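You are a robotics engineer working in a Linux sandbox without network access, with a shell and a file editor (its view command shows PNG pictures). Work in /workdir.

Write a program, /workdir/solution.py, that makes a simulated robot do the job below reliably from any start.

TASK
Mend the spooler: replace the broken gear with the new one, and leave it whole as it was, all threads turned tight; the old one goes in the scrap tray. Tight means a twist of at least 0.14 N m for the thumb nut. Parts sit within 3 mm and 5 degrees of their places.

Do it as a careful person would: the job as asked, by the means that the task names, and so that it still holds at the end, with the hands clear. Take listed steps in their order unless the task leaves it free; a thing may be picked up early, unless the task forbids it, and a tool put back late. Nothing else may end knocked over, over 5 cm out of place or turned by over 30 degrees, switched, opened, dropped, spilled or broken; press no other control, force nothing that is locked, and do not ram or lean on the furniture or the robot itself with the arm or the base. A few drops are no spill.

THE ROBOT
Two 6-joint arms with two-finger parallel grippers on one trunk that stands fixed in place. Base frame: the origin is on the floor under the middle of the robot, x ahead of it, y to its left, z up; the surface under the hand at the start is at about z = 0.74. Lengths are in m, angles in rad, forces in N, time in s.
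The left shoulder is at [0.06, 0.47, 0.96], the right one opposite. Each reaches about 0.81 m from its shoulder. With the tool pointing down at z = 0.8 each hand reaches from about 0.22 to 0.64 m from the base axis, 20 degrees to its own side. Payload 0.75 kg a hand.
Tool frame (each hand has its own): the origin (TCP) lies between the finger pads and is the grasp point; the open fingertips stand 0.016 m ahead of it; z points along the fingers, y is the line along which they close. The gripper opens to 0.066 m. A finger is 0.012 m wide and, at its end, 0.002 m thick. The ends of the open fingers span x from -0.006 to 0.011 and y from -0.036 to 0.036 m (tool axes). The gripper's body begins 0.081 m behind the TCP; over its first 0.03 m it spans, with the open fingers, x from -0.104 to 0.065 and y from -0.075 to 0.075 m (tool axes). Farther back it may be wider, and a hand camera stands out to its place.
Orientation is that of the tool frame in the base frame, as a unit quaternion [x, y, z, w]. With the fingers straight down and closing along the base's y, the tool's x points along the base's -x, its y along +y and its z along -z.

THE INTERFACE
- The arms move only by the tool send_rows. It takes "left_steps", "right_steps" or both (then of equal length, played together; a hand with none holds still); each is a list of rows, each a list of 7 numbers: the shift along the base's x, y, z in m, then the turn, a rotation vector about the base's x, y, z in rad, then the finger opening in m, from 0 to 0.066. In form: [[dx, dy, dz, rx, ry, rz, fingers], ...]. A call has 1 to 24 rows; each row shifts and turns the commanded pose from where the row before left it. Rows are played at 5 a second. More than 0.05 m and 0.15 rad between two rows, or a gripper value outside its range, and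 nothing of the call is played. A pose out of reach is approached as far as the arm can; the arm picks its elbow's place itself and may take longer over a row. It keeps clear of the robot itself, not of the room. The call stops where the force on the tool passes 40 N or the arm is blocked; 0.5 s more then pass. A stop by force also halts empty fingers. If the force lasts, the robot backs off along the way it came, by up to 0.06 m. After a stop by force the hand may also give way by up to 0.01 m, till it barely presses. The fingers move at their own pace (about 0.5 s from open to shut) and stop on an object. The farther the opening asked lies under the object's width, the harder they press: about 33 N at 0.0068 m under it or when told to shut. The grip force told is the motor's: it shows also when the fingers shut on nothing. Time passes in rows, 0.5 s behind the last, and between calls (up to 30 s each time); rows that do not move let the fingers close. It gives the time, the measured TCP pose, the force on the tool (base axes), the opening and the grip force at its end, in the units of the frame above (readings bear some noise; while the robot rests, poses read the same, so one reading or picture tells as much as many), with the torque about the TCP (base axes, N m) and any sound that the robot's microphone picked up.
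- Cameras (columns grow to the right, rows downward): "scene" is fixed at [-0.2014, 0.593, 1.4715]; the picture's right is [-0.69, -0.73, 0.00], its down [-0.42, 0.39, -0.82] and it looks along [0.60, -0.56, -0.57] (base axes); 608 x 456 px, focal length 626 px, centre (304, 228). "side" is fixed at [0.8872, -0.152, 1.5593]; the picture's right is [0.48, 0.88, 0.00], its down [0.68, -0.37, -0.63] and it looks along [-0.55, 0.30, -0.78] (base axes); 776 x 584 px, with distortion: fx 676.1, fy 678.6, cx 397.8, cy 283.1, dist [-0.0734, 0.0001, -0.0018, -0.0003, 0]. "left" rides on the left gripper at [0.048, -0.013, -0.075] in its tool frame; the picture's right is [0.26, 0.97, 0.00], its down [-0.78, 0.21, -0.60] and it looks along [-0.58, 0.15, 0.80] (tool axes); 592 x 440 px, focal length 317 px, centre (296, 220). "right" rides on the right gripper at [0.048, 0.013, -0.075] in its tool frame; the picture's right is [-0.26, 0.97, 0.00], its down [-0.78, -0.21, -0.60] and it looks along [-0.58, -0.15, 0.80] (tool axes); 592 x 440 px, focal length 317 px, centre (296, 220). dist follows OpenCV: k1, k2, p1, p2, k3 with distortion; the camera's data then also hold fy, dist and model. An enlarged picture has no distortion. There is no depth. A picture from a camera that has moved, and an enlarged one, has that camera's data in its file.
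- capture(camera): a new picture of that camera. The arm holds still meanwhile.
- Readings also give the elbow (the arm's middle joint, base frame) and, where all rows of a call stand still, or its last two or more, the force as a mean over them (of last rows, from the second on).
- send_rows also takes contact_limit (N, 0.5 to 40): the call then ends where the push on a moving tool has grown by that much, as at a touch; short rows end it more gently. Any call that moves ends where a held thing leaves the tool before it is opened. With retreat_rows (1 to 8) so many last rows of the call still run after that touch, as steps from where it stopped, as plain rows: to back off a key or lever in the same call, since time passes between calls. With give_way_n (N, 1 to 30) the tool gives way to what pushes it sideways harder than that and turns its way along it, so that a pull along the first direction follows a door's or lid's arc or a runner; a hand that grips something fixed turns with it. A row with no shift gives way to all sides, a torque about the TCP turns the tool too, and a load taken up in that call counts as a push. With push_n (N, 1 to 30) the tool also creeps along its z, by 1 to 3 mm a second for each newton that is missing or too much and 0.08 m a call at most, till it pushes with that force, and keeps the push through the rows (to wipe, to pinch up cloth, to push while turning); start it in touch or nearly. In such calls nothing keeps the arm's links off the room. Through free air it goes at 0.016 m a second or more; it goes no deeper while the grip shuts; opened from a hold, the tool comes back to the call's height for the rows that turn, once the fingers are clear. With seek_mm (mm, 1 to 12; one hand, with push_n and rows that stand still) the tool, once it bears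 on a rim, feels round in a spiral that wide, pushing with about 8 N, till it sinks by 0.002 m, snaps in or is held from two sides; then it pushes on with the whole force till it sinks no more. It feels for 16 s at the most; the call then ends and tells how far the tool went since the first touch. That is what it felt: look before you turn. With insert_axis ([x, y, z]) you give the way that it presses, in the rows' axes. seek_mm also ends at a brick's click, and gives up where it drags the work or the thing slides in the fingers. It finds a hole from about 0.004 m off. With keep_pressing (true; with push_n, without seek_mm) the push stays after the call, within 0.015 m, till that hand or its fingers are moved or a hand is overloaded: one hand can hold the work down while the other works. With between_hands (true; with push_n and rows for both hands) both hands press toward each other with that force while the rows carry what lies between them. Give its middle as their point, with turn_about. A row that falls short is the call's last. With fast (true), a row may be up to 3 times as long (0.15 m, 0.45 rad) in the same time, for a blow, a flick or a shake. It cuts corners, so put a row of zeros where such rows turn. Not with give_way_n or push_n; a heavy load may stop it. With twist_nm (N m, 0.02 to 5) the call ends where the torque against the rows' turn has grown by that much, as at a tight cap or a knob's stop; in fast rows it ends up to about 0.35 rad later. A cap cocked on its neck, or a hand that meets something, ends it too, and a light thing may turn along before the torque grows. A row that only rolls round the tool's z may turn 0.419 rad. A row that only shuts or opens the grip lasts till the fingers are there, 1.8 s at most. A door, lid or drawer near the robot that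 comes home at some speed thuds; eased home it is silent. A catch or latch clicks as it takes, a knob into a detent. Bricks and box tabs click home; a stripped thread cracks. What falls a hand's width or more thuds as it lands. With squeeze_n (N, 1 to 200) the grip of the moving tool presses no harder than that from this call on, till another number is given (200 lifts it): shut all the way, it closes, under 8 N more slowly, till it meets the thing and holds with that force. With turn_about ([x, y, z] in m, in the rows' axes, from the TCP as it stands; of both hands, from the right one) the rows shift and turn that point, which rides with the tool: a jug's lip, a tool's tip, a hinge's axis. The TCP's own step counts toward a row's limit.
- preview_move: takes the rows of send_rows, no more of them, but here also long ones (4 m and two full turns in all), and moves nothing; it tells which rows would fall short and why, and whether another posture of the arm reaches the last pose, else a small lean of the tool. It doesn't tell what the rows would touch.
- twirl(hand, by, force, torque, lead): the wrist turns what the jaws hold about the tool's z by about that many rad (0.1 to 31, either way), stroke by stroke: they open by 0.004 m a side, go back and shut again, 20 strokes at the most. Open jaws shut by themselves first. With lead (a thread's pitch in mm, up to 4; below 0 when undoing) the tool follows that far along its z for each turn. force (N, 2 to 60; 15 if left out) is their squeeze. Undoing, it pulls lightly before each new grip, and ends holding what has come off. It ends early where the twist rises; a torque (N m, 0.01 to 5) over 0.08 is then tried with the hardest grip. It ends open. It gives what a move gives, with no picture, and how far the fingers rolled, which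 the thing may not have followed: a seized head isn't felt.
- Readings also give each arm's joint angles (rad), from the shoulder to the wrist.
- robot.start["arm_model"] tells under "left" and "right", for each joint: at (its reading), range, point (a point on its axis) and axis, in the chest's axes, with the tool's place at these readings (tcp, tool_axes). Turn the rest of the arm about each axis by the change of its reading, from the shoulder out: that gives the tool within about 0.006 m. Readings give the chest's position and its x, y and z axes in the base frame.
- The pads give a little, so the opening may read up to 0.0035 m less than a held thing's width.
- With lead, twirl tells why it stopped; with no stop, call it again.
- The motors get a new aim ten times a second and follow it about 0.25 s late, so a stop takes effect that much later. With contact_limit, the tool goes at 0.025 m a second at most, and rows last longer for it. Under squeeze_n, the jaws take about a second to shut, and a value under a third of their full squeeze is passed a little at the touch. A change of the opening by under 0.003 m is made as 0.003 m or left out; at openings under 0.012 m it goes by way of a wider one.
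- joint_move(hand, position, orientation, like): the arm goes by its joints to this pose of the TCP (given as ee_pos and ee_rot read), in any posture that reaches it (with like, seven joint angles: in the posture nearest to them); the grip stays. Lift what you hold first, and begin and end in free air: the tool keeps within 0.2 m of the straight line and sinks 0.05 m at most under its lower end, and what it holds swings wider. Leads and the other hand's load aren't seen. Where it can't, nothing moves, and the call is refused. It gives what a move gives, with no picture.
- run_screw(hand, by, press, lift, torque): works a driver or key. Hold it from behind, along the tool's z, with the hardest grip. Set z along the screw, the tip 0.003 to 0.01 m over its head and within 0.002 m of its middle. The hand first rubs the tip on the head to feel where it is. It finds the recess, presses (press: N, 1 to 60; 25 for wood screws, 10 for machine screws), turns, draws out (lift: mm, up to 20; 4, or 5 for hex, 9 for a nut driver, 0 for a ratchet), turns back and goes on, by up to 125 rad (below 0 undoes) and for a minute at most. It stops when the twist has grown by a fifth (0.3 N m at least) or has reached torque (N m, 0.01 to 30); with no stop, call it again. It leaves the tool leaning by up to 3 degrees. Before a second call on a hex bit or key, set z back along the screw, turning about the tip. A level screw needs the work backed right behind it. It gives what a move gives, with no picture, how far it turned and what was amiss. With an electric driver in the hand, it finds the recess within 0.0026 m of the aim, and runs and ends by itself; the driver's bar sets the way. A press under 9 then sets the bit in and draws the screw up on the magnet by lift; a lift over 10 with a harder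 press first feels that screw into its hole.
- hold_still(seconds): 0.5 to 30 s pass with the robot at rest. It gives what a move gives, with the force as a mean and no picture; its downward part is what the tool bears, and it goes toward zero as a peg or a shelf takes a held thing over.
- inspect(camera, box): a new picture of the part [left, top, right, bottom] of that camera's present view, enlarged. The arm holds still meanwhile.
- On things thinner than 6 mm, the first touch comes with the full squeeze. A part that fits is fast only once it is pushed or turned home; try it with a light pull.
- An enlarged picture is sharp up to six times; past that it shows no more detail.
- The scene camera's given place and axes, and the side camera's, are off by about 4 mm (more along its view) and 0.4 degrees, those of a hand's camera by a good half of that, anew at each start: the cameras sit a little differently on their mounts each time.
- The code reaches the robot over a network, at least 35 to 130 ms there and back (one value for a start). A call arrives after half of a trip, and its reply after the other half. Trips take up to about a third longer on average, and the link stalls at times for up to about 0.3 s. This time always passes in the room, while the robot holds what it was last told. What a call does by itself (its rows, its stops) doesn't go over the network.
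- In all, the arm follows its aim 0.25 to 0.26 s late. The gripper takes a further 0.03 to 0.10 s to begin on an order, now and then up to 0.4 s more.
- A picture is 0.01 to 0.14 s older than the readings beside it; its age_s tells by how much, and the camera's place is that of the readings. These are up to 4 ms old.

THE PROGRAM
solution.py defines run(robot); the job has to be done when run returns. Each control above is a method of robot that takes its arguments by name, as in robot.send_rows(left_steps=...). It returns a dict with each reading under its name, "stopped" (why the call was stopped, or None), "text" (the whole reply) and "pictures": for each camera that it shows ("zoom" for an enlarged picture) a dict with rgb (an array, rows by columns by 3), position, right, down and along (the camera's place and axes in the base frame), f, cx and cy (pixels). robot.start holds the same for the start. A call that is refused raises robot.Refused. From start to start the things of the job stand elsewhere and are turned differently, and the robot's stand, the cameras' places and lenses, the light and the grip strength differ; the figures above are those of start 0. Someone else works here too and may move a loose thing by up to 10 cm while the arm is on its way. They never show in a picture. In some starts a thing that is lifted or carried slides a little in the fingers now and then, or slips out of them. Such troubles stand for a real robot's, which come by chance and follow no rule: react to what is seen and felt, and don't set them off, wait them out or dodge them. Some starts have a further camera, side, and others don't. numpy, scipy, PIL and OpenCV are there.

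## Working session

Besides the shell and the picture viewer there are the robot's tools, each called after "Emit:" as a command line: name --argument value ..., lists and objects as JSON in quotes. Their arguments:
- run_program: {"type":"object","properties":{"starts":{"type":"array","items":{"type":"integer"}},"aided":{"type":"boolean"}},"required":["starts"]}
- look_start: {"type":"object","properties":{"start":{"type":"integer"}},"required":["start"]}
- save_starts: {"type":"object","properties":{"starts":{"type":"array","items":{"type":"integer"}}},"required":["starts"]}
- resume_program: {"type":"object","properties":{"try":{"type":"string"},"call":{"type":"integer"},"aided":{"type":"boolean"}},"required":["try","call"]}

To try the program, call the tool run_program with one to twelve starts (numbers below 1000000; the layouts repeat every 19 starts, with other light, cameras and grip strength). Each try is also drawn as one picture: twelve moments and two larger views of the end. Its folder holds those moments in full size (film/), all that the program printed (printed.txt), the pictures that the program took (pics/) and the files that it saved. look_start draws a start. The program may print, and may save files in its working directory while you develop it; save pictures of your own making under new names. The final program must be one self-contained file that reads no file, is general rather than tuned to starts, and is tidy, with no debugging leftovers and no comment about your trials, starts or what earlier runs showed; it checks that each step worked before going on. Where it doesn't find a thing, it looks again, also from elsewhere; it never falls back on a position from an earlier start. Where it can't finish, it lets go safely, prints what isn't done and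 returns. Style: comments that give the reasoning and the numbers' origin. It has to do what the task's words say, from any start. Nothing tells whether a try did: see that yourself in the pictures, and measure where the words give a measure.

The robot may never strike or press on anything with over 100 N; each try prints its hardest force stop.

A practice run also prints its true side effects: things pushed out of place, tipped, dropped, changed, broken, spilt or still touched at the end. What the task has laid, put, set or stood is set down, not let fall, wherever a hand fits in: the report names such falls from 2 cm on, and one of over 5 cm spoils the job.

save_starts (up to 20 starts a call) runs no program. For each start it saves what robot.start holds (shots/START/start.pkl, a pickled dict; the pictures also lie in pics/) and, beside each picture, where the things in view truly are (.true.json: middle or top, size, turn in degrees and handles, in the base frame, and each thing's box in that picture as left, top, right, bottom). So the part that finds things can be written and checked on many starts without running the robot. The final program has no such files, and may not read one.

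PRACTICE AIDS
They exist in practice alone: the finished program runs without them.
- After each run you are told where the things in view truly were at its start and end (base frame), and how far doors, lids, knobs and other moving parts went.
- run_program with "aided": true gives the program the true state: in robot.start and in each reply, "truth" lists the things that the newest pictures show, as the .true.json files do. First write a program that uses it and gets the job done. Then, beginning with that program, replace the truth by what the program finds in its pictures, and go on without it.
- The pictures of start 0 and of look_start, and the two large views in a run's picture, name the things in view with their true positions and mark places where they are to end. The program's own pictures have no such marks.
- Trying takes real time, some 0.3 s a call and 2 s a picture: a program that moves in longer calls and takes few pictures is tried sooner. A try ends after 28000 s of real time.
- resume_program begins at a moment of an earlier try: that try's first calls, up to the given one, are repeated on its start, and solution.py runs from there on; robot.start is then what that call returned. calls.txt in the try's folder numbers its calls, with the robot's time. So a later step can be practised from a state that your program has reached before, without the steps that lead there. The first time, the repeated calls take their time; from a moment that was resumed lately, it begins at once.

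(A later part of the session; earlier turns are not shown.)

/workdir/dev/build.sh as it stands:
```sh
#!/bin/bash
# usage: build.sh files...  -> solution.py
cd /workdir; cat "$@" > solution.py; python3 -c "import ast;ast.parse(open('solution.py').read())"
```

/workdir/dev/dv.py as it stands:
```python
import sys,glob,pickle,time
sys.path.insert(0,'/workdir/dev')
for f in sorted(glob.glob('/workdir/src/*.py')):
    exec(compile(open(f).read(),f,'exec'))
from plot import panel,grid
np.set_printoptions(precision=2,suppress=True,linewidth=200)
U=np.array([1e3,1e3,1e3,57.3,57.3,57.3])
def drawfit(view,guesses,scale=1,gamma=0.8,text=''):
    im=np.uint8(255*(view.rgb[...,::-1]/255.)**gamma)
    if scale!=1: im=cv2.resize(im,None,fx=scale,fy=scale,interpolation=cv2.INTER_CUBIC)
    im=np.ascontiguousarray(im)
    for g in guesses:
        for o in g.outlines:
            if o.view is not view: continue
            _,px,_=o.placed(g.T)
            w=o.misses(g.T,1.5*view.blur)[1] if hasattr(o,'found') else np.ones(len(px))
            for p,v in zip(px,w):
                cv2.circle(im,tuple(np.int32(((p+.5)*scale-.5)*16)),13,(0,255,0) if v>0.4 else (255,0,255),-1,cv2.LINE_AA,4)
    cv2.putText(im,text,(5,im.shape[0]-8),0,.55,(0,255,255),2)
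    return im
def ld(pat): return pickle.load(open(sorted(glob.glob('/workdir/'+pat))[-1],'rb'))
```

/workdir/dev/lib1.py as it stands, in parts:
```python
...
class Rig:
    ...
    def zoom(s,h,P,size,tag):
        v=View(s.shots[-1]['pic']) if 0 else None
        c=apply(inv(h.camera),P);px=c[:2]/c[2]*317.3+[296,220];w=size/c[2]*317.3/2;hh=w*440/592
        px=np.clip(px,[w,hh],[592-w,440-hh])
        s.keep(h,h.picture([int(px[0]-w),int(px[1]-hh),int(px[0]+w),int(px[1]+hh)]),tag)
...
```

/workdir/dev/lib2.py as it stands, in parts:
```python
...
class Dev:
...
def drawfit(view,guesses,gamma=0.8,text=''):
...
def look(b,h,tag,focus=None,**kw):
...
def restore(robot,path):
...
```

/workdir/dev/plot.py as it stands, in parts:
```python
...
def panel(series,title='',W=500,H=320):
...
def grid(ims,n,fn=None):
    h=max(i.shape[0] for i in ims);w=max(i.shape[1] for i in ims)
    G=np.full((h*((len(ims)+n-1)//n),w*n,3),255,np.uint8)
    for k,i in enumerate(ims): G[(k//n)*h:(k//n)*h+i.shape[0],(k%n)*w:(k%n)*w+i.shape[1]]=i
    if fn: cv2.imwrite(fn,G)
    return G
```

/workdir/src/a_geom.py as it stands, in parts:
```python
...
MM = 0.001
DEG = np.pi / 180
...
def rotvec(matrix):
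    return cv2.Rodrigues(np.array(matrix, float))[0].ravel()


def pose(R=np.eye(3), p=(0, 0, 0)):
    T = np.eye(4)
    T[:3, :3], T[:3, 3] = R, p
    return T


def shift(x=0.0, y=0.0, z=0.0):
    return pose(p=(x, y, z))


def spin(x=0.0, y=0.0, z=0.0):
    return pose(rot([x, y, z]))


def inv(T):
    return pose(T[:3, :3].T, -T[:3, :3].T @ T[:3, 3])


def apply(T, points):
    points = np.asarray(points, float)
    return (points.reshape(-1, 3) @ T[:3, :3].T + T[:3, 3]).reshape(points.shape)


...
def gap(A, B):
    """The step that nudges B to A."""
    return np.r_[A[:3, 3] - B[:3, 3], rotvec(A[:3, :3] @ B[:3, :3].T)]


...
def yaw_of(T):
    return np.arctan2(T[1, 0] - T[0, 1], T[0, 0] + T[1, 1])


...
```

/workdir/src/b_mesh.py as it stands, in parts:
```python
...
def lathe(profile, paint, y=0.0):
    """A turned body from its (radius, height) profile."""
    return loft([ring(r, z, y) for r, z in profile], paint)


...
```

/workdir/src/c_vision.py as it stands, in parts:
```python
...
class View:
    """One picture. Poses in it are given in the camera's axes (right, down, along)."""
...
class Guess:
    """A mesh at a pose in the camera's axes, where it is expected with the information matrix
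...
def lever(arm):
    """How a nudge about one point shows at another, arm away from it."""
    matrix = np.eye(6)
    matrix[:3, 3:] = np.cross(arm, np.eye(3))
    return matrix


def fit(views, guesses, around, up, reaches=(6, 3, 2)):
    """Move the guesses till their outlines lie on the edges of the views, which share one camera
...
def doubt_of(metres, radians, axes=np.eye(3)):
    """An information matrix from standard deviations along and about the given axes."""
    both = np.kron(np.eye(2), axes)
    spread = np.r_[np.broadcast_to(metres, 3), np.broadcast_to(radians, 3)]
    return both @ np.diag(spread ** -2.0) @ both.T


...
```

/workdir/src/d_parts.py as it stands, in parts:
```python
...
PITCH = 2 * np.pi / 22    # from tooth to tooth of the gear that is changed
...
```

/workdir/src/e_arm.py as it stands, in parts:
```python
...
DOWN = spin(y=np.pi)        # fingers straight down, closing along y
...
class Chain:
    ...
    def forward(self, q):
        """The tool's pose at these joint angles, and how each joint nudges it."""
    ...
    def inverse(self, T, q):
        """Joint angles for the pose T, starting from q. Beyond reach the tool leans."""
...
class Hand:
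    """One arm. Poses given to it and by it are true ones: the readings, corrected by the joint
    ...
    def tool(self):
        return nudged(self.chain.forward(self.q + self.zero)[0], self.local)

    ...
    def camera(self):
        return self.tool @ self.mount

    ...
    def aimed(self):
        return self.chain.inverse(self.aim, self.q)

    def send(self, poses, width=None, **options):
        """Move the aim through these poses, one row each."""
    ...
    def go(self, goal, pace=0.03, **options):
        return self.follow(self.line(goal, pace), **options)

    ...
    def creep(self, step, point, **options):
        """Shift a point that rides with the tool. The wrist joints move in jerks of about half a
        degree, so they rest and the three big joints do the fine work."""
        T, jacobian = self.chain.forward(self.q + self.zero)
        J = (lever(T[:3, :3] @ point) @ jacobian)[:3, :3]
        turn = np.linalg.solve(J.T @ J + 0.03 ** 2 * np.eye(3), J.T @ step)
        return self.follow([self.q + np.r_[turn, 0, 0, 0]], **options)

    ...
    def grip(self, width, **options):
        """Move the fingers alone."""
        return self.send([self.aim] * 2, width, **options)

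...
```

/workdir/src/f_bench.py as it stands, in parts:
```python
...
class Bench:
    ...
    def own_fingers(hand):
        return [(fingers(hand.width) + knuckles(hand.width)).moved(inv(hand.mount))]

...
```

View /tmp/v.png

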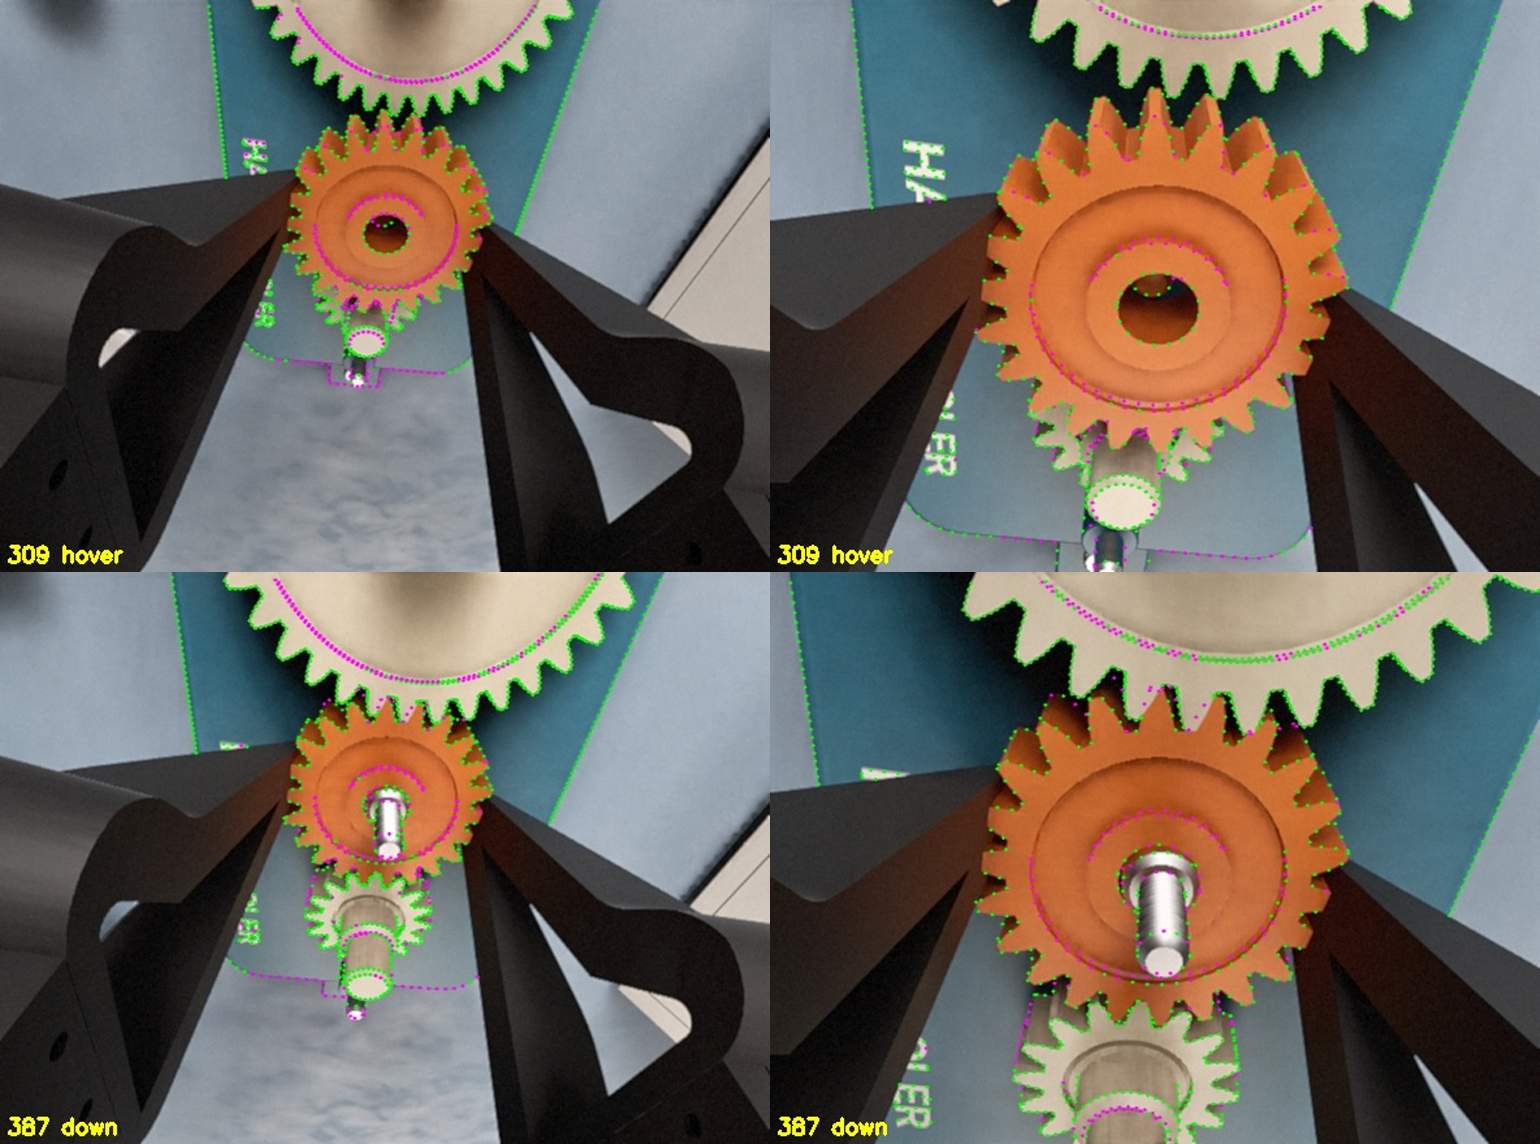

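```bash
cd /workdir; cat > /tmp/a.py <<'E'
from dv import *
L=pickle.load(open('/workdir/runs/022_start8/L.pkl','rb'))
A=np.array([l[0] for l in L]);T=np.array([l[1].T@np.r_[l[2],l[3]] for l in L]);F=np.array([l[2] for l in L]);W=np.array([l[3] for l in L])
print(L[0][1])
ims=[]
for j in range(6):
    k=np.polyfit(A[:,j],T[:,j],1);print(j,k,np.corrcoef(A[:,j],T[:,j])[0,1])
    ims.append(panel([(A[:,j]*1e3,T[:,j],0)],f'j{j}',W=420,H=260))
X=np.c_[A,np.ones(len(A))]
print(np.linalg.lstsq(X,np.c_[F,W],rcond=None)[0]); print(np.c_[F,W][:12])
grid(ims,3,'/tmp/v.png')
E
dev/py /tmp/a.py
```

```text
[[-0.41 -0.11 -0.22 -0.13 -0.13  0.  ]
 [-0.31  0.14  0.27 -0.11  0.15 -0.  ]
 [-0.   -0.51 -0.26  0.01  0.   -0.  ]
 [ 0.    0.79  0.79 -0.54  0.77  0.04]
 [ 0.    0.62  0.62  0.68  0.64  0.03]
 [-1.    0.    0.    0.5  -0.05  1.  ]]
0 [-34.97  -0.26] -0.31304888693548455
1 [-8.19 -0.87] -0.10304506341750715
2 [-85.73  -3.47] -0.7443730684690252
3 [-7.59 -0.05] -0.1415898750391906
4 [ 5.83 -0.63] 0.05873996111572679
5 [-0.94 -0.01] -0.14765140129119442
[[ 187.73  -80.49  385.18    8.97    2.45    0.03]
 [ -52.56   71.52  253.35    2.8     0.98   -0.39]
 [ 210.36 -252.93  225.86   -0.53    0.26   -0.21]
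 [ -24.57  139.28   61.29   -4.57   -1.44   -4.15]
 [ 286.16 -352.98  -94.24   -3.15   -1.95    0.45]
 [   0.02  -30.6   -25.87    2.2     0.57   -2.09]
 [   0.84    0.86   15.47    0.16    0.1    -0.05]]
[[-1.8   0.5   1.6  -0.08 -0.05 -0.02]
 [-1.4   0.8   1.6   0.03  0.08  0.02]
 [-0.3   0.4   1.2   0.03  0.   -0.03]
 [-0.3   0.6   1.3   0.04  0.01 -0.01]
 [-0.7   0.5  -0.1   0.07  0.06 -0.02]
 [-0.4   1.1   0.9   0.06 -0.01 -0.04]
 [ 0.    0.6   0.5   0.03  0.    0.  ]
 [-0.9   0.7   0.8   0.06  0.01  0.  ]
 [ 0.    0.5   1.3   0.05  0.03 -0.03]
 [-0.6   0.6   0.2   0.06  0.01 -0.04]
 [ 1.4  -1.5  -1.4  -0.08 -0.06 -0.02]
 [ 2.4  -3.2  -1.    0.07  0.   -0.03]]
```

```bash
cd /workdir; cat > dev/exp9.py <<'E'
def wig(self, goal, point, sink, force, radius, push=(0,0), twist=0.0, rows=12, turns=1.5):
    T, jacobian = self.chain.forward(self.q + self.zero)
    J = lever(T[:3, :3] @ point) @ jacobian
    scale = np.repeat([1, 0.2], 3)
    solve = np.linalg.solve((J.T * scale ** 2) @ J + 0.01 ** 2 * np.eye(6), J.T * scale ** 2)
    miss = self.miss(goal, point)
    down = solve[:,2]*max(miss[2],-sink)
    base = self.q+self.bias+down+np.sign(down)*self.PLAY*[0,1,1,0,0,0]-force*J[2]/self.STIFFNESS
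    W=np.linalg.inv(J[[0,1,5]][:,3:]);poses=[]
    for k in range(1,rows+1):
        a=2*np.pi*turns*k/rows;r=min(1,2*(1-k/rows))
        s=np.r_[miss[:2]+push+r*radius*np.array([np.cos(a),np.sin(a)]),miss[5]+r*twist*np.sin(1.7*a)]
        poses.append(self.chain.forward(base+np.r_[0,0,0,W@s])[0])
    return self.send(poses)
def run(robot):
    robot=Dev(robot);b=restore(robot,'/workdir/runs/020_start8/mark_gear.pkl');h=b.hands[0];t=b.new
    goal=lambda z:b.B@shift(z=z)@spin(z=round((-90*DEG-(yaw_of(inv(t.grip)@DOWN)))/PITCH)*PITCH)@inv(t.grip)
    pt=t.grip[:3,3];k=0
    for f,rad in ((2,2),(2,4),(5,2),(5,4)):
      for off in ((1.5,-1.5),(1.5,1.5),(-1.5,-1.8),(2,0)):
        O=shift(off[0]*MM,off[1]*MM,0)
        h.go(goal(.046))
        if k%4==0: look(b,h,'hover',t);pt=t.grip[:3,3]
        k+=1
        h.go(O@goal(.040));h.creep(h.miss(O@goal(.037),pt)[:3],pt)
        G=goal(.018);print('--- ',off,f,rad,-h.miss(goal(.016),pt)*U)
        wig(h,O@G,pt,.007,0,0,rows=2);print('  ',-h.miss(goal(.016),pt)*U,'F',h.force)
        push=np.zeros(2)
        for i in range(5):
            r=wig(h,G,pt,.002,f,rad*MM,push)
            m=h.miss(goal(.016),pt);print('  ',-m*U,'F',h.force,'lag',(h.aimed()-h.q)*1e3)
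            push=np.clip(push+.7*m[:2],-.004,.004)
            if -m[2]<.0115: break
        h.go(goal(.040),pace=.005,pressing=True)
E
dev/build.sh src/*.py dev/lib2.py dev/exp9.py
```

```text
(no output)
```

Emit:
resume_program --try "020_start8" --call 306 --aided true

```text
start 8: the program ran to its end; ended at 550 s after 134 calls; force stops 0; side effects: sp idler is still touched; picture: runs/023_start8/film.png
truly, at the start (base frame, m): crank gear middle [0.37, 0.122, 0.773], turned -90.0 degrees; spindle gear middle [0.37, 0.026, 0.773], turned -90.0 degrees; new gear middle [0.225, 0.051, 0.746], turned -61.0 degrees; gear cover middle [0.37, 0.082, 0.773], turned -90.0 degrees; thumb nut middle [0.37, 0.064, 0.782], turned -90.0 degrees; spooler crank middle [0.37, 0.145, 0.805], turned -90.0 degrees; winding cone middle [0.37, 0.026, 0.826], turned -90.0 degrees; broken gear middle [0.37, 0.064, 0.762], turned -82.0 degrees; scrap tray top [0.244, 0.302, 0.744], turned -66.0 degrees; leaflet middle [0.589, 0.182, 0.873], turned -92.0 degrees; scrap tray middle [0.244, 0.302, 0.755], turned -66.0 degrees
truly, at the end (base frame, m): crank gear middle [0.37, 0.122, 0.773], turned -89.0 degrees; spindle gear middle [0.37, 0.026, 0.773], turned -90.0 degrees; new gear middle [0.373, 0.065, 0.783], turned 16.0 degrees; gear cover middle [0.392, 0.358, 0.743], turned -90.0 degrees; thumb nut middle [0.279, 0.108, 0.746], turned -70.0 degrees; spooler crank middle [0.28, 0.198, 0.762], turned -91.0 degrees; winding cone middle [0.261, -0.035, 0.788], turned -90.0 degrees; broken gear middle [0.247, 0.302, 0.75], turned -58.0 degrees; scrap tray top [0.249, 0.304, 0.744], turned -65.0 degrees; leaflet middle [0.589, 0.182, 0.873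], turned -92.0 degrees; scrap tray middle [0.249, 0.304, 0.755], turned -65.0 degrees
.22 -0.05  0.39 -0.11] F [-2.   2.5 10.4] lag [-11.73  14.56 -29.55  -3.33  27.68  -1.81]
   [ 1.15 -0.66 14.09  0.08  0.64 -0.1 ] F [-1.3  2.6 11.3] lag [-11.53  16.97 -29.85  -1.98  29.75  -2.42]
   [ 0.65 -0.02 14.07  0.36  1.17 -0.08] F [-0.5  0.1 11.6] lag [-10.52  16.22 -28.12  -2.86  27.55  -1.33]
   [ 0.75 -0.19 13.96  0.18  1.69  0.01] F [-1.3  0.3 12.5] lag [ -8.64  17.32 -30.66  -6.27  32.71   0.54]
   [-1.31  0.02  6.87  0.37  2.61  0.12] F [ 3.  -4.6  1.5] lag [-10.8    3.27 -29.88  -6.8   39.4   -3.01]
[409] look hover plate 0.60/407 [-0.17  0.03 -0.09 -0.   -0.01 -0.04] | crank 0.54/494 spindle 0.59/303 new 0.52/592
      focus new gear [-0.01 -0.   -0.07  0.01 -0.22  0.19] sd [0.09 0.06 0.14 0.28 0.3  0.11]
---  (1.5, -1.5) 5 4 [ 1.26 -1.55 19.81  0.5   0.22 -0.09]
   [ 1.29 -1.53 14.11  0.63  0.33 -0.06] F [-3.6  3.5  6.5]
   [ 1.46 -1.71 14.01  1.2   0.13 -0.26] F [-3.8  2.8 13.5] lag [-13.6   17.52 -26.27   3.34  25.41  -6.62]
   [-1.07 -0.01  3.62  2.32  0.64 -0.1 ] F [ 1.9 -3.8 -2.7] lag [-13.71  -1.73 -27.85  -0.84  39.36  -7.79]
---  (1.5, 1.5) 5 4 [ 0.65  1.72 20.46  0.48  0.54  0.19]
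   [ 1.09  1.09 13.97  0.26  0.42  0.18] F [-1.   0.9  3.4]
   [ 1.82 -0.23 14.07 -0.15  0.46  0.12] F [ 0.   1.7 10.6] lag [-12.6   15.12 -26.26   1.63  28.69  -8.1 ]
   [ 1.52 -0.28 14.03 -0.43  1.28  0.18] F [ 0.8 -0.7 11.4] lag [ -8.7   12.94 -22.7   -5.45  28.32  -1.86]
   [-1.3   0.    6.79 -0.45  2.41 -0.15] F [ 3.7 -3.8  0.3] lag [-11.66   0.75 -26.56  -4.93  40.29   0.95]
---  (-1.5, -1.8) 5 4 [-3.08 -0.99 20.23  0.45  0.01  0.35]
   [-2.38 -1.23 14.27  0.49 -0.13  0.05] F [-2.2  1.6  4.9]
   [-0.85 -2.64 14.06  0.89 -1.02 -0.38] F [ 1.6 -0.7 13.7] lag [-16.1   12.77 -21.53  -2.24  25.91  -6.74]
   [-1.02  0.18  5.47  2.24 -1.77 -0.48] F [ 3.  -4.3 -1.2] lag [-17.1    1.04 -31.25   0.82  47.05  -8.43]
---  (2, 0) 5 4 [ 1.71 -1.74 24.24 -0.33 -0.16 -0.14]
   [ 1.93  0.53 17.33  0.36 -0.1  -0.02] F [-2.7  1.9  1.3]
   [ 1.54 -0.03 14.    0.38  0.1   0.01] F [-0.4  0.1  7.1] lag [-16.06   7.57 -25.08   0.38  28.93  -7.21]
   [ 1.59 -0.15 13.92  0.15  0.38 -0.1 ] F [-1.9  1.5 10.4] lag [-13.28  15.55 -28.3   -2.87  30.85  -1.11]
   [ 1.24  0.46 13.87  0.18  0.89  0.04] F [-2.1  2.2 11.4] lag [-12.88  13.82 -24.94   0.79  27.1   -4.92]
   [ 1.37  0.02 13.82 -0.27  1.55  0.07] F [-0.5  0.1 11.9] lag [-10.39  13.84 -25.    -2.26  30.14  -1.62]
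   [ 0.77  0.39 13.71 -0.61  2.64  0.16] F [ 0.9  0.5 13.1] lag [ -8.5   12.73 -23.46  -4.81  28.08  -0.11]
```

```bash
cd /workdir; cat runs/023_start8/printed.txt | cut -c1-200 | grep -v "focus\|look"
```

```text
---  (1.5, -1.5) 2 2 [ 1.03 -0.78 20.34  0.07  0.08 -0.24]
   [ 1.11 -2.31 14.83 -0.15 -0.14 -0.38] F [-1.4  1.3  2.1]
   [-0.81 -0.02  8.97  0.58  0.4  -0.15] F [-0.9  0.9  1. ] lag [ -8.18   2.52 -38.22  -7.43  31.96   3.29]
---  (1.5, 1.5) 2 2 [ 0.84  1.64 21.52  0.22  0.41 -0.08]
   [ 1.6   0.36 15.71 -0.14  0.16 -0.11] F [ 0.2 -0.4  0.3]
   [ 1.5   0.76 14.25 -0.17  0.47 -0.25] F [-0.4  0.2  8.7] lag [ -7.77   8.96 -32.16  -2.27  27.35   2.2 ]
   [ 1.25  0.86 14.21 -0.56  1.07 -0.14] F [-1.7  2.5  6.4] lag [ -5.    12.17 -33.12  -4.37  25.97   3.94]
   [ 1.36 -0.22 14.03 -1.2   1.65  0.11] F [-1.5  2.3  8.1] lag [ -4.91  10.79 -31.05  -2.1   28.24  -1.51]
   [ 0.76 -0.02 13.98 -1.58  2.43  0.04] F [-1.5  1.5  8.1] lag [ -4.45  11.51 -32.26  -1.82  30.52   0.14]
   [ 0.67  0.07 13.83 -2.02  3.09  0.2 ] F [1.4 0.8 8.6] lag [ -4.26  11.37 -32.45  -0.43  32.    -3.01]
---  (-1.5, -1.8) 2 2 [-0.38 -2.46 21.94 -0.02 -0.19 -0.1 ]
   [-1.57 -2.31 14.32  0.04  0.11 -0.07] F [ 0.4 -0.8  3.7]
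   [-1.04 -2.82 14.23  0.31 -0.39 -0.28] F [-1.9  1.3 10.4] lag [-11.87  14.23 -31.28  -4.23  29.75  -0.56]
   [-0.78 -0.02 11.3   1.56 -0.82 -0.25] F [ 0.4 -1.3  1.4] lag [-12.3    7.9  -30.21  -2.5   29.18  -2.37]
---  (2, 0) 2 2 [ 1.47  0.33 20.16  0.2   0.05 -0.24]
   [ 1.81 -0.59 14.27  0.15 -0.02 -0.29] F [-2.9  4.   8.9]
   [ 1.66 -0.83 14.24  0.29  0.21 -0.1 ] F [-1.9  3.2  8.9] lag [ -9.66  14.86 -34.45   0.19  26.11  -2.55]
   [ 1.43 -0.77 14.19  0.5   0.68 -0.04] F [-0.1  1.1 10.1] lag [ -8.42  13.14 -31.24  -0.91  26.76  -1.99]
   [ 1.4  -0.57 14.16  0.71  1.17  0.27] F [ 0.   0.4 10.4] lag [ -7.71  12.89 -30.79   0.16  30.22  -7.2 ]
   [-1.31  0.06  9.45  0.97  2.31 -0.08] F [ 1.7 -0.5  2. ] lag [ -8.02   5.53 -34.48  -5.55  37.07   1.43]
---  (1.5, -1.5) 2 4 [ 1.28 -2.06 21.63  0.23  0.32  0.1 ]
   [ 0.91 -1.75 15.92  0.02  0.24  0.18] F [-1.4  1.2  0.4]
   [-0.92 -0.02 12.58  0.68  0.55  0.06] F [-0.7  0.8 -0.1] lag [-11.77   2.17 -33.2   -2.56  27.48  -2.22]
   [-0.85  0.    7.47  0.86  0.17  0.19] F [-0.7 -0.4  0.5] lag [-12.69   0.48 -36.57  -2.37  32.89  -5.71]
---  (1.5, 1.5) 2 4 [ 1.04  1.59 19.44  0.11  0.28  0.06]
   [ 1.5   0.74 14.14 -0.01  0.14  0.02] F [-1.4  2.2  6.4]
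   [ 1.7  -0.78 13.96 -0.43  0.32 -0.  ] F [-0.6  1.1 10.9] lag [ -8.05  12.75 -30.95  -3.14  28.94  -1.14]
   [-1.12  0.04  7.92 -0.09  1.03 -0.32] F [ 0.3 -0.5  0.1] lag [-10.32   2.46 -33.38  -3.09  36.75   2.26]
---  (-1.5, -1.8) 2 4 [ 0.26 -2.85 25.58 -0.12 -0.36  0.42]
   [ 0.08 -2.45 16.32  0.21 -0.25  0.15] F [-0.3  0.3  1.1]
   [-0.93 -0.15  7.61  1.35 -0.23 -0.17] F [-0.5  1.7  0.5] lag [-10.21  -2.03 -33.12  -2.    29.79  -4.12]
---  (2, 0) 2 4 [ 1.75 -0.75 24.26 -0.46  0.16  0.23]
   [ 1.94 -0.03 16.   -0.26  0.29  0.23] F [ 0.2 -0.3  0.4]
   [ 1.76 -0.72 13.89 -0.48  0.75 -0.12] F [-2.2  2.1  9.8] lag [-10.43   9.24 -29.41  -4.65  29.28   1.58]
   [ 1.49 -0.64 13.86 -0.66  1.42  0.11] F [-1.6  1.6 10. ] lag [ -8.59  12.92 -28.83  -6.95  29.24   0.45]
   [ 1.1   0.29 13.97 -0.58  2.11  0.22] F [-1.2  1.   7.7] lag [ -8.8   12.87 -28.37  -2.16  28.63  -3.84]
   [ 0.92  0.08 13.85 -0.92  2.78  0.34] F [-1.3  1.4  8.2] lag [ -8.09  13.34 -30.29  -1.87  33.02  -5.41]
   [-1.17  0.12  7.02 -0.95  3.83 -0.1 ] F [ 2.4 -3.4 -3.4] lag [-10.05  -0.52 -29.03  -2.65  38.84   1.2 ]
---  (1.5, -1.5) 5 2 [ 1.13 -1.56 20.77  0.4   0.42 -0.02]
   [ 0.32 -0.68 13.79  0.72  0.66 -0.04] F [-1.3  1.4  3. ]
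   [-1.16  0.27  6.28  1.3   0.71 -0.24] F [ 2.5 -3.9  1.7] lag [-10.19   1.89 -31.27  -3.76  37.58   0.22]
---  (1.5, 1.5) 5 2 [ 0.18  2.17 18.48  0.49  0.59 -0.09]
   [ 1.65  0.44 14.05 -0.    0.24 -0.09] F [-1.9  1.  12. ]
   [ 1.68  0.21 14.   -0.2   0.42  0.02] F [-2.6  3.1 16.3] lag [-10.    20.46 -29.04  -3.22  29.3   -1.01]
   [ 1.5   0.17 13.96 -0.47  1.08  0.  ] F [-1.   1.4 16.1] lag [ -6.94  18.35 -24.96  -7.01  26.7    4.19]
   [ 1.29  0.23 13.89 -0.89  1.89  0.27] F [ 0.6 -0.9 15.1] lag [ -5.35  18.9  -26.38  -7.36  30.18   1.2 ]
   [ 0.83  0.44 13.8  -1.32  2.86  0.2 ] F [-0.3 -0.1 11.7] lag [ -4.59  18.48 -25.93  -6.59  29.53   2.71]
   [ 0.65  0.34 13.71 -1.9   3.75  0.17] F [ 0.9  0.3 15. ] lag [ -4.34  18.73 -26.76  -5.32  30.91   2.71]
---  (-1.5, -1.8) 5 2 [-0.35 -2.78 24.18 -0.07 -0.1  -0.06]
   [-1.01 -2.75 17.15  0.01  0.16  0.11] F [-1.1  0.9  0.5]
   [-1.14  0.08  8.28  1.06 -0.16  0.03] F [ 0.  -1.7 -0.8] lag [-11.95   0.56 -33.38   0.6   34.74  -4.23]
---  (2, 0) 5 2 [ 1.66 -0.59 22.04 -0.19  0.03  0.06]
   [ 1.59 -1.2  15.52 -0.37  0.03 -0.13] F [-1.5  0.1  2.8]
   [ 1.13 -0.66 14.22 -0.05  0.39 -0.11] F [-2.   2.5 10.4] lag [-11.73  14.56 -29.55  -3.33  27.68  -1.81]
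   [ 1.15 -0.66 14.09  0.08  0.64 -0.1 ] F [-1.3  2.6 11.3] lag [-11.53  16.97 -29.85  -1.98  29.75  -2.42]
   [ 0.65 -0.02 14.07  0.36  1.17 -0.08] F [-0.5  0.1 11.6] lag [-10.52  16.22 -28.12  -2.86  27.55  -1.33]
   [ 0.75 -0.19 13.96  0.18  1.69  0.01] F [-1.3  0.3 12.5] lag [ -8.64  17.32 -30.66  -6.27  32.71   0.54]
   [-1.31  0.02  6.87  0.37  2.61  0.12] F [ 3.  -4.6  1.5] lag [-10.8    3.27 -29.88  -6.8   39.4   -3.01]
---  (1.5, -1.5) 5 4 [ 1.26 -1.55 19.81  0.5   0.22 -0.09]
   [ 1.29 -1.53 14.11  0.63  0.33 -0.06] F [-3.6  3.5  6.5]
   [ 1.46 -1.71 14.01  1.2   0.13 -0.26] F [-3.8  2.8 13.5] lag [-13.6   17.52 -26.27   3.34  25.41  -6.62]
   [-1.07 -0.01  3.62  2.32  0.64 -0.1 ] F [ 1.9 -3.8 -2.7] lag [-13.71  -1.73 -27.85  -0.84  39.36  -7.79]
---  (1.5, 1.5) 5 4 [ 0.65  1.72 20.46  0.48  0.54  0.19]
   [ 1.09  1.09 13.97  0.26  0.42  0.18] F [-1.   0.9  3.4]
   [ 1.82 -0.23 14.07 -0.15  0.46  0.12] F [ 0.   1.7 10.6] lag [-12.6   15.12 -26.26   1.63  28.69  -8.1 ]
   [ 1.52 -0.28 14.03 -0.43  1.28  0.18] F [ 0.8 -0.7 11.4] lag [ -8.7   12.94 -22.7   -5.45  28.32  -1.86]
   [-1.3   0.    6.79 -0.45  2.41 -0.15] F [ 3.7 -3.8  0.3] lag [-11.66   0.75 -26.56  -4.93  40.29   0.95]
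---  (-1.5, -1.8) 5 4 [-3.08 -0.99 20.23  0.45  0.01  0.35]
   [-2.38 -1.23 14.27  0.49 -0.13  0.05] F [-2.2  1.6  4.9]
   [-0.85 -2.64 14.06  0.89 -1.02 -0.38] F [ 1.6 -0.7 13.7] lag [-16.1   12.77 -21.53  -2.24  25.91  -6.74]
   [-1.02  0.18  5.47  2.24 -1.77 -0.48] F [ 3.  -4.3 -1.2] lag [-17.1    1.04 -31.25   0.82  47.05  -8.43]
---  (2, 0) 5 4 [ 1.71 -1.74 24.24 -0.33 -0.16 -0.14]
   [ 1.93  0.53 17.33  0.36 -0.1  -0.02] F [-2.7  1.9  1.3]
   [ 1.54 -0.03 14.    0.38  0.1   0.01] F [-0.4  0.1  7.1] lag [-16.06   7.57 -25.08   0.38  28.93  -7.21]
   [ 1.59 -0.15 13.92  0.15  0.38 -0.1 ] F [-1.9  1.5 10.4] lag [-13.28  15.55 -28.3   -2.87  30.85  -1.11]
   [ 1.24  0.46 13.87  0.18  0.89  0.04] F [-2.1  2.2 11.4] lag [-12.88  13.82 -24.94   0.79  27.1   -4.92]
   [ 1.37  0.02 13.82 -0.27  1.55  0.07] F [-0.5  0.1 11.9] lag [-10.39  13.84 -25.    -2.26  30.14  -1.62]
   [ 0.77  0.39 13.71 -0.61  2.64  0.16] F [ 0.9  0.5 13.1] lag [ -8.5   12.73 -23.46  -4.81  28.08  -0.11]
```

```bash
cd /workdir; ls runs/020_start8/pics | tail -4; dev/py - <<'E'
from dv import *
fs=['runs/021_start8/pics/434_zoom.png','runs/021_start8/pics/448_zoom.png',sorted(glob.glob('runs/020_start8/pics/*zoom.png'))[-1],'runs/021_start8/pics/419_zoom.png']
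ims=[cv2.resize(cv2.imread(f)[130:330,190:410],None,fx=3,fy=3,interpolation=cv2.INTER_CUBIC) for f in fs]
grid(ims,2,'/tmp/v.png')
E
cat shots/8/pics/000_left.true.json | head -c 900
```

```text
422_left.json
422_left.png
423_zoom.json
423_zoom.png
{"time_s": 0.0, "things": [{"name": "crank gear", "centre": [0.37, 0.122, 0.773], "size": [0.071, 0.071, 0.034], "yaw": -90.0, "tilt": 0, "foot_top_z": [0.756, 0.79], "box": [72, 0, 128, 12]}, {"name": "spindle gear", "centre": [0.37, 0.026, 0.773], "size": [0.031, 0.031, 0.034], "yaw": -90.0, "tilt": 0, "foot_top_z": [0.756, 0.79]}, {"name": "new gear", "centre": [0.225, 0.051, 0.746], "size": [0.043, 0.043, 0.012], "yaw": -61.0, "tilt": 0, "foot_top_z": [0.74, 0.752]}, {"name": "gear cover", "centre": [0.37, 0.082, 0.773], "size": [0.192, 0.034, 0.006], "yaw": -90.0, "tilt": 0, "foot_top_z": [0.77, 0.776]}, {"name": "thumb nut", "centre": [0.37, 0.064, 0.782], "size": [0.022, 0.022, 0.013], "yaw": -90.0, "tilt": 0, "foot_top_z": [0.776, 0.789]}, {"name": "spooler crank", "centre": [0.37, 0.145, 0.805], "size": [0.068, 0.022, 0.054], "yaw": -90.0, "tilt": 0, "foot_top_z": [0.778, 0.832]
```

View /tmp/v.png

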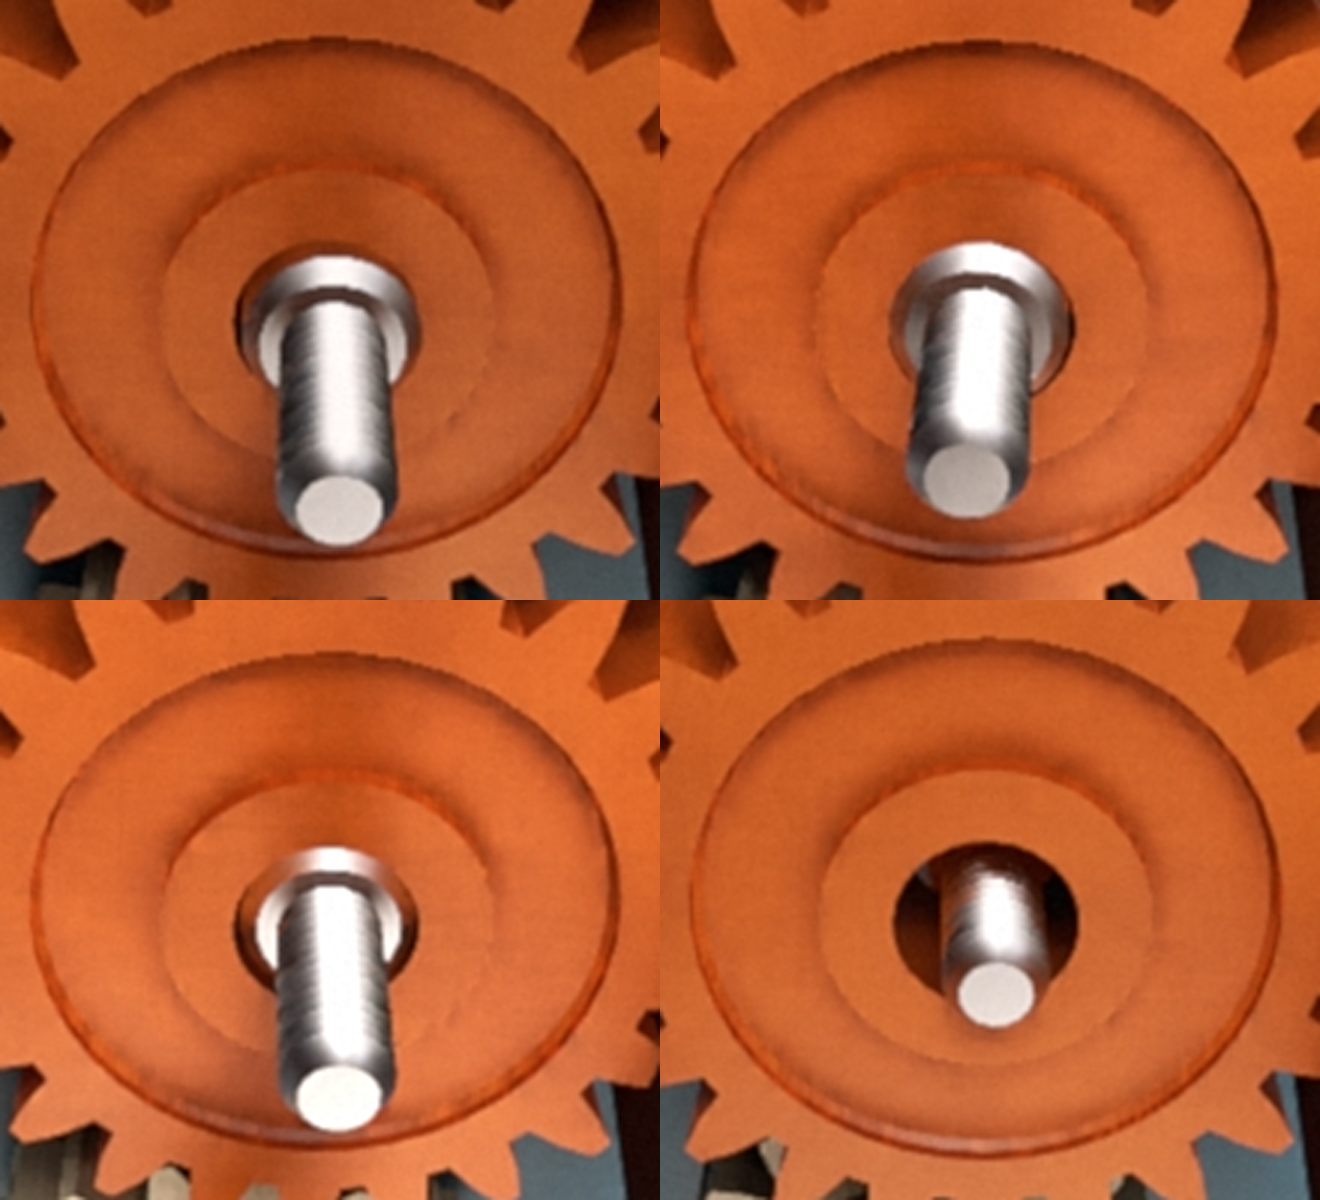

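```bash
cd /workdir; cat >> dev/dv.py <<'E'
import json,os
def loadview(path,enl=None):
    j=json.load(open(path+'.json'));j['rgb']=np.ascontiguousarray(cv2.imread(path+'.png')[...,::-1])
    return View(j,j['f']/317. if enl is None and 'zoom' in path else 1.0)
E
cat runs/021_start8/pics/434_zoom.json; cat > /tmp/a.py <<'E'
from dv import *
exec(open('/workdir/dev/lib2.py').read())
class R: pass
r=R();r.start=None
b=restore(r,'/workdir/runs/020_start8/mark_gear.pkl');h=b.hands[0]
P='/workdir/runs/021_start8/pics/'
V=[loadview(P+'433_left'),loadview(P+'434_zoom')]
h.q=h.chain.inverse(V[0].camera@inv(h.told_mount),h.q)
it=iter(V);h.picture=lambda box=None:next(it)
print('mount',gap(h.mount,h.told_mount)*U)
V,G=b.look(h,b.new)
T0=G[b.plate].T
for t in (b.new,*b.wheels): print(t.name,gap(inv(T0)@G[t].T,t.seat)*U)
ax=lathe([(5, 15.4), (5, 29), (3.8, 30.2), (3, 30.2), (3, 43.45), (1.65, 44.8), (0, 44.8)], "steel")
around=b.own_fingers(h)
gs=[Guess(ax,T0,doubt_of([2*MM,2*MM,.1*MM],.02*DEG,T0[:3,:3]))]+[Guess(t.mesh,G[t].T,doubt_of([2*MM,2*MM,.1*MM],[.02*DEG,.02*DEG,2*DEG],T0[:3,:3])) for t in (b.new,*b.wheels)]
fit(V,gs,around,T0[:3,2])
for g in gs: print(apply(inv(T0),g.T[:3,3])*1e3,g.support,g.count)
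im=drawfit(V[1],G.values(),3)[390:990,570:1230]
im2=drawfit(V[1],gs,3)[390:990,570:1230]
grid([im,im2],2,'/tmp/v.png')
E
dev/py /tmp/a.py
```

```text
{"position": [0.3604, 0.1135, 0.8473], "right": [0.9777, 0.2078, -0.0305], "down": [0.1806, -0.7581, 0.6266], "along": [0.107, -0.6181, -0.7787], "f": 567.6, "cx": 296.9, "cy": 309.4, "age_s": 0.022}mount [ 0.75  0.32 -3.67 -0.14 -0.05 -0.13]
new gear [ -0.24   0.16   0.64  -1.48   0.67 115.16]
crank gear [-0.06  0.01  0.27 -0.32 -0.27  0.64]
spindle gear [ 0.16  0.01  0.07 -0.05  0.06 -0.06]
[-0.07 -0.03 -0.  ] 0.52660210739329 150.08160060708767
[-0.25  0.16 16.63] 0.5370942169748358 549.447383965257
[-0.07 58.01 16.33] 0.6523127725007771 893.0161855535639
[  0.16 -37.97  16.09] 0.6910625520556415 662.7289874213602
```

View /tmp/v.png

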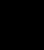

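```bash
cd /workdir; cat > /tmp/a.py <<'E'
from dv import *
exec(open('/workdir/dev/lib2.py').read())
class R: pass
r=R();r.start=None
b=restore(r,'/workdir/runs/020_start8/mark_gear.pkl');h=b.hands[0]
print(h.told_mount[:3,3]*1e3, rotvec(h.told_mount[:3,:3]))
for s in range(0,19,2):
    r.start=pickle.load(open(f'/workdir/shots/{s}/start.pkl','rb'))
    for side in ('left','right'):
        h=Hand(r,side);read=pose(Rotation.from_quat(r.start[side+'_ee_rot']).as_matrix(),r.start[side+'_ee_pos'])
        v=View(r.start['pictures'][side])
        print(s,side,gap(h.chain.tool,read)*U,h.told_mount[:3,3]*1e3,(inv(read)@v.camera)[:3,3]*1e3,rotvec(h.told_mount[:3,:3])*1e3)
print(r.start['arm_model']['left'],r.start['chest position'],r.start['chest axes'])
E
dev/py /tmp/a.py; grep -n "left_ee" runs/021_start8/printed.txt; cat runs/021_start8/pics/433_left.json
```

```text
[ 47.32 -12.98 -74.28] [-0.55 -0.42  1.26]
0 left [-0.3   0.2   0.4  -0.02  0.01  0.03] [ 47.34 -12.9  -74.08] [ 47.62 -12.7  -74.49] [-544.26 -418.15 1264.08]
0 right [ 0.    0.1   0.3  -0.02 -0.02 -0.02] [ 47.59  12.38 -75.73] [ 47.61  12.52 -76.01] [-448.23 -581.7  1758.78]
2 left [-0.1  -0.1   0.    0.02 -0.01 -0.01] [ 47.32 -12.68 -74.11] [ 47.44 -12.8  -74.09] [-544.33 -418.53 1264.34]
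2 right [ 0.   -0.1  -0.2   0.02  0.05 -0.08] [ 47.61  12.83 -75.93] [ 47.53  12.77 -75.78] [-448.78 -582.03 1759.73]
4 left [ 0.1  -0.2   0.    0.    0.06  0.06] [ 47.64 -12.84 -74.43] [ 47.44 -13.09 -74.48] [-544.23 -418.64 1265.86]
4 right [-0.2  -0.2  -0.1  -0.02  0.01 -0.  ] [ 47.62  12.85 -75.68] [ 47.81  12.68 -75.58] [-448.07 -582.54 1760.92]
6 left [ 0.2   0.1  -0.2   0.02 -0.02  0.01] [ 47.7  -13.02 -74.48] [ 47.52 -12.95 -74.26] [-542.46 -417.94 1264.58]
6 right [ 0.2   0.2  -0.    0.04  0.03 -0.09] [ 47.74  12.5  -75.77] [ 47.48  12.72 -75.81] [-446.55 -582.23 1759.15]
8 left [ 0.    0.    0.1  -0.04  0.03  0.02] [ 47.32 -12.98 -74.28] [ 47.27 -12.95 -74.42] [-545.36 -419.25 1264.63]
8 right [ 0.    0.    0.    0.02 -0.05 -0.06] [ 47.83  12.62 -75.61] [ 47.89  12.64 -75.57] [-450.05 -582.94 1760.01]
10 left [ 0.3   0.    0.1   0.01 -0.03  0.07] [ 47.91 -12.82 -74.37] [ 47.64 -12.89 -74.44] [-544.24 -418.6  1262.73]
10 right [-0.    0.    0.1  -0.05  0.01  0.03] [ 47.78  12.69 -75.56] [ 47.78  12.74 -75.65] [-448.91 -582.59 1757.66]
12 left [ 0.1   0.3  -0.2   0.01  0.05  0.09] [ 47.45 -12.71 -74.35] [ 47.27 -12.49 -74.18] [-543.59 -416.75 1265.1 ]
12 right [-0.2   0.2  -0.1   0.04 -0.06  0.05] [ 47.91  12.49 -75.86] [ 48.21  12.59 -75.72] [-447.28 -580.8  1760.15]
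14 left [ 0.1  -0.2   0.    0.04 -0.02 -0.02] [ 47.44 -13.02 -74.29] [ 47.37 -13.25 -74.27] [-546.27 -418.16 1263.8 ]
14 right [ 0.1   0.   -0.1   0.01  0.06  0.  ] [ 47.66  12.79 -75.93] [ 47.48  12.77 -75.89] [-450.7  -581.56 1759.07]
16 left [-0.4   0.1  -0.1  -0.03 -0.02  0.01] [ 47.89 -12.67 -74.23] [ 48.32 -12.55 -74.11] [-543.8  -419.02 1263.55]
16 right [-0.1   0.    0.    0.06  0.03  0.05] [ 47.7   12.57 -75.52] [ 47.76  12.45 -75.56] [-448.14 -582.43 1758.19]
18 left [ 0.2   0.1  -0.2  -0.03  0.04 -0.01] [ 47.62 -12.35 -74.43] [ 47.37 -12.2  -74.27] [-543.72 -418.67 1263.25]
18 right [ 0.3   0.    0.1  -0.05  0.    0.  ] [ 47.91  12.51 -75.69] [ 47.61  12.58 -75.78] [-448.42 -582.9  1758.37]
{'at': [0.86917, 0.08884, 0.0, 1.30044, -0.00017, 1.76715, 0.86621], 'range': [[-3.05433, 3.05433], [-1.81514, 1.22173], [0.0, 0.0], [0.03491, 3.10669], [-3.05433, 3.05433], [-1.8326, 2.19911], [-3.05433, 3.05433]], 'point': [[0.06, 0.47, -0.048], [0.06, 0.47, 0.0], [0.06, 0.47, 0.0], [0.1155, 0.4043, 0.2935], [0.2424, 0.2541, 0.3296], [0.3059, 0.179, 0.3477], [0.3049, 0.1802, 0.2429]], 'axis': [[0.0, 0.0, -1.0], [0.7638, 0.6454, 0.0], [0.0, 0.0, 0.0], [0.7638, 0.6454, 0.0], [-0.6348, 0.7513, -0.1805], [0.7638, 0.6455, 0.0001], [0.0095, -0.0114, 0.9999]], 'slides': [False, False, False, False, False, False, False], 'tcp': [0.3041, 0.1812, 0.148], 'tool_axes': [[-1.0, 0.0021, 0.0087], [0.0022, 0.9999, 0.0114], [-0.0087, 0.0114, -0.9999]]} [0.0001, -0.0, 0.96] [[1.0, 0.0, 0.0], [0.0, 1.0, 0.0], [0.0, 0.0, 1.0]]
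53:left_ee_pos: [0.3683, 0.0641, 0.7885]
54:left_ee_rot: [0.725, 0.688, -0.025, 0.01]
78:left_ee_pos: [0.3687, 0.0619, 0.775]
79:left_ee_rot: [0.724, 0.689, -0.024, 0.008]
104:left_ee_pos: [0.3693, 0.061, 0.7746]
105:left_ee_rot: [0.728, 0.685, -0.028, -0.035]
{"position": [0.3604, 0.1135, 0.8473], "right": [0.9778, 0.2076, -0.0305], "down": [0.1804, -0.7582, 0.6266], "along": [0.1068, -0.6181, -0.7787], "f": 317.3, "cx": 296.0, "cy": 220.0, "age_s": 0.023}
```

```bash
cd /workdir; cat > /tmp/a.py <<'E'
from dv import *
exec(open('/workdir/dev/lib2.py').read())
class R: pass
r=R();r.start=None
b=restore(r,'/workdir/runs/020_start8/mark_gear.pkl');h=b.hands[0];t=b.new
P='/workdir/runs/021_start8/pics/'
for n,p,q in ((418,[0.3683, 0.0641, 0.7885],[0.725, 0.688, -0.025, 0.01]),(433,[0.3687, 0.0619, 0.775],[0.724, 0.689, -0.024, 0.008]),(447,[0.3693, 0.061, 0.7746],[0.728, 0.685, -0.028, -0.035])):
    read=pose(Rotation.from_quat(q).as_matrix(),p);v=loadview(P+f'{n}_left')
    print(gap(v.camera@inv(h.told_mount),read)*U)
goal=lambda z:b.B@shift(z=z)@spin(z=round((-90*DEG-(yaw_of(inv(t.grip)@DOWN)))/PITCH)*PITCH)@inv(t.grip)
V=[loadview(P+'433_left'),loadview(P+'434_zoom')]
h.q=h.chain.inverse(V[0].camera@inv(h.told_mount),h.q)
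it=iter(V);h.picture=lambda box=None:next(it)
print(-h.miss(goal(.016),t.grip[:3,3])*U)
V,G=b.look(h,b.new)
print(-h.miss(goal(.016),t.grip[:3,3])*U)
print(apply(inv(b.B)@h.tool@t.grip,[0,0,0])*1e3, apply(inv(G[b.plate].T)@G[t].T,[0,0,0])*1e3, gap(G[b.plate].T,G[b.plate].prior)*U,gap(G[b.plate].T,inv(h.camera)@b.B)*U)
print(t.grip,h.mount)
E
dev/py /tmp/a.py
```

```text
[ 0.76  0.48 -0.01  0.16  0.06  0.  ]
[ 0.69  0.61 -0.11  0.14 -0.05  0.04]
[ 0.94 -0.05 -0.15  0.09 -0.08 -0.  ]
[-0.48 -0.03  0.58 -0.79 -0.81  0.89]
[-0.24  0.17  0.64 -1.14 -0.74  0.61]
[-0.24  0.16 16.64] [-0.24  0.16 16.64] [-0.19  0.16  0.29 -0.05  0.09  0.1 ] [-0.  0. -0.  0.  0.  0.]
[[ 0.85 -0.53  0.01  0.  ]
 [-0.53 -0.85 -0.    0.  ]
 [ 0.01 -0.01 -1.    0.02]
 [ 0.    0.    0.    1.  ]] [[ 0.26 -0.77 -0.58  0.05]
 [ 0.97  0.2   0.16 -0.01]
 [-0.   -0.6   0.8  -0.08]
 [ 0.    0.    0.    1.  ]]
```

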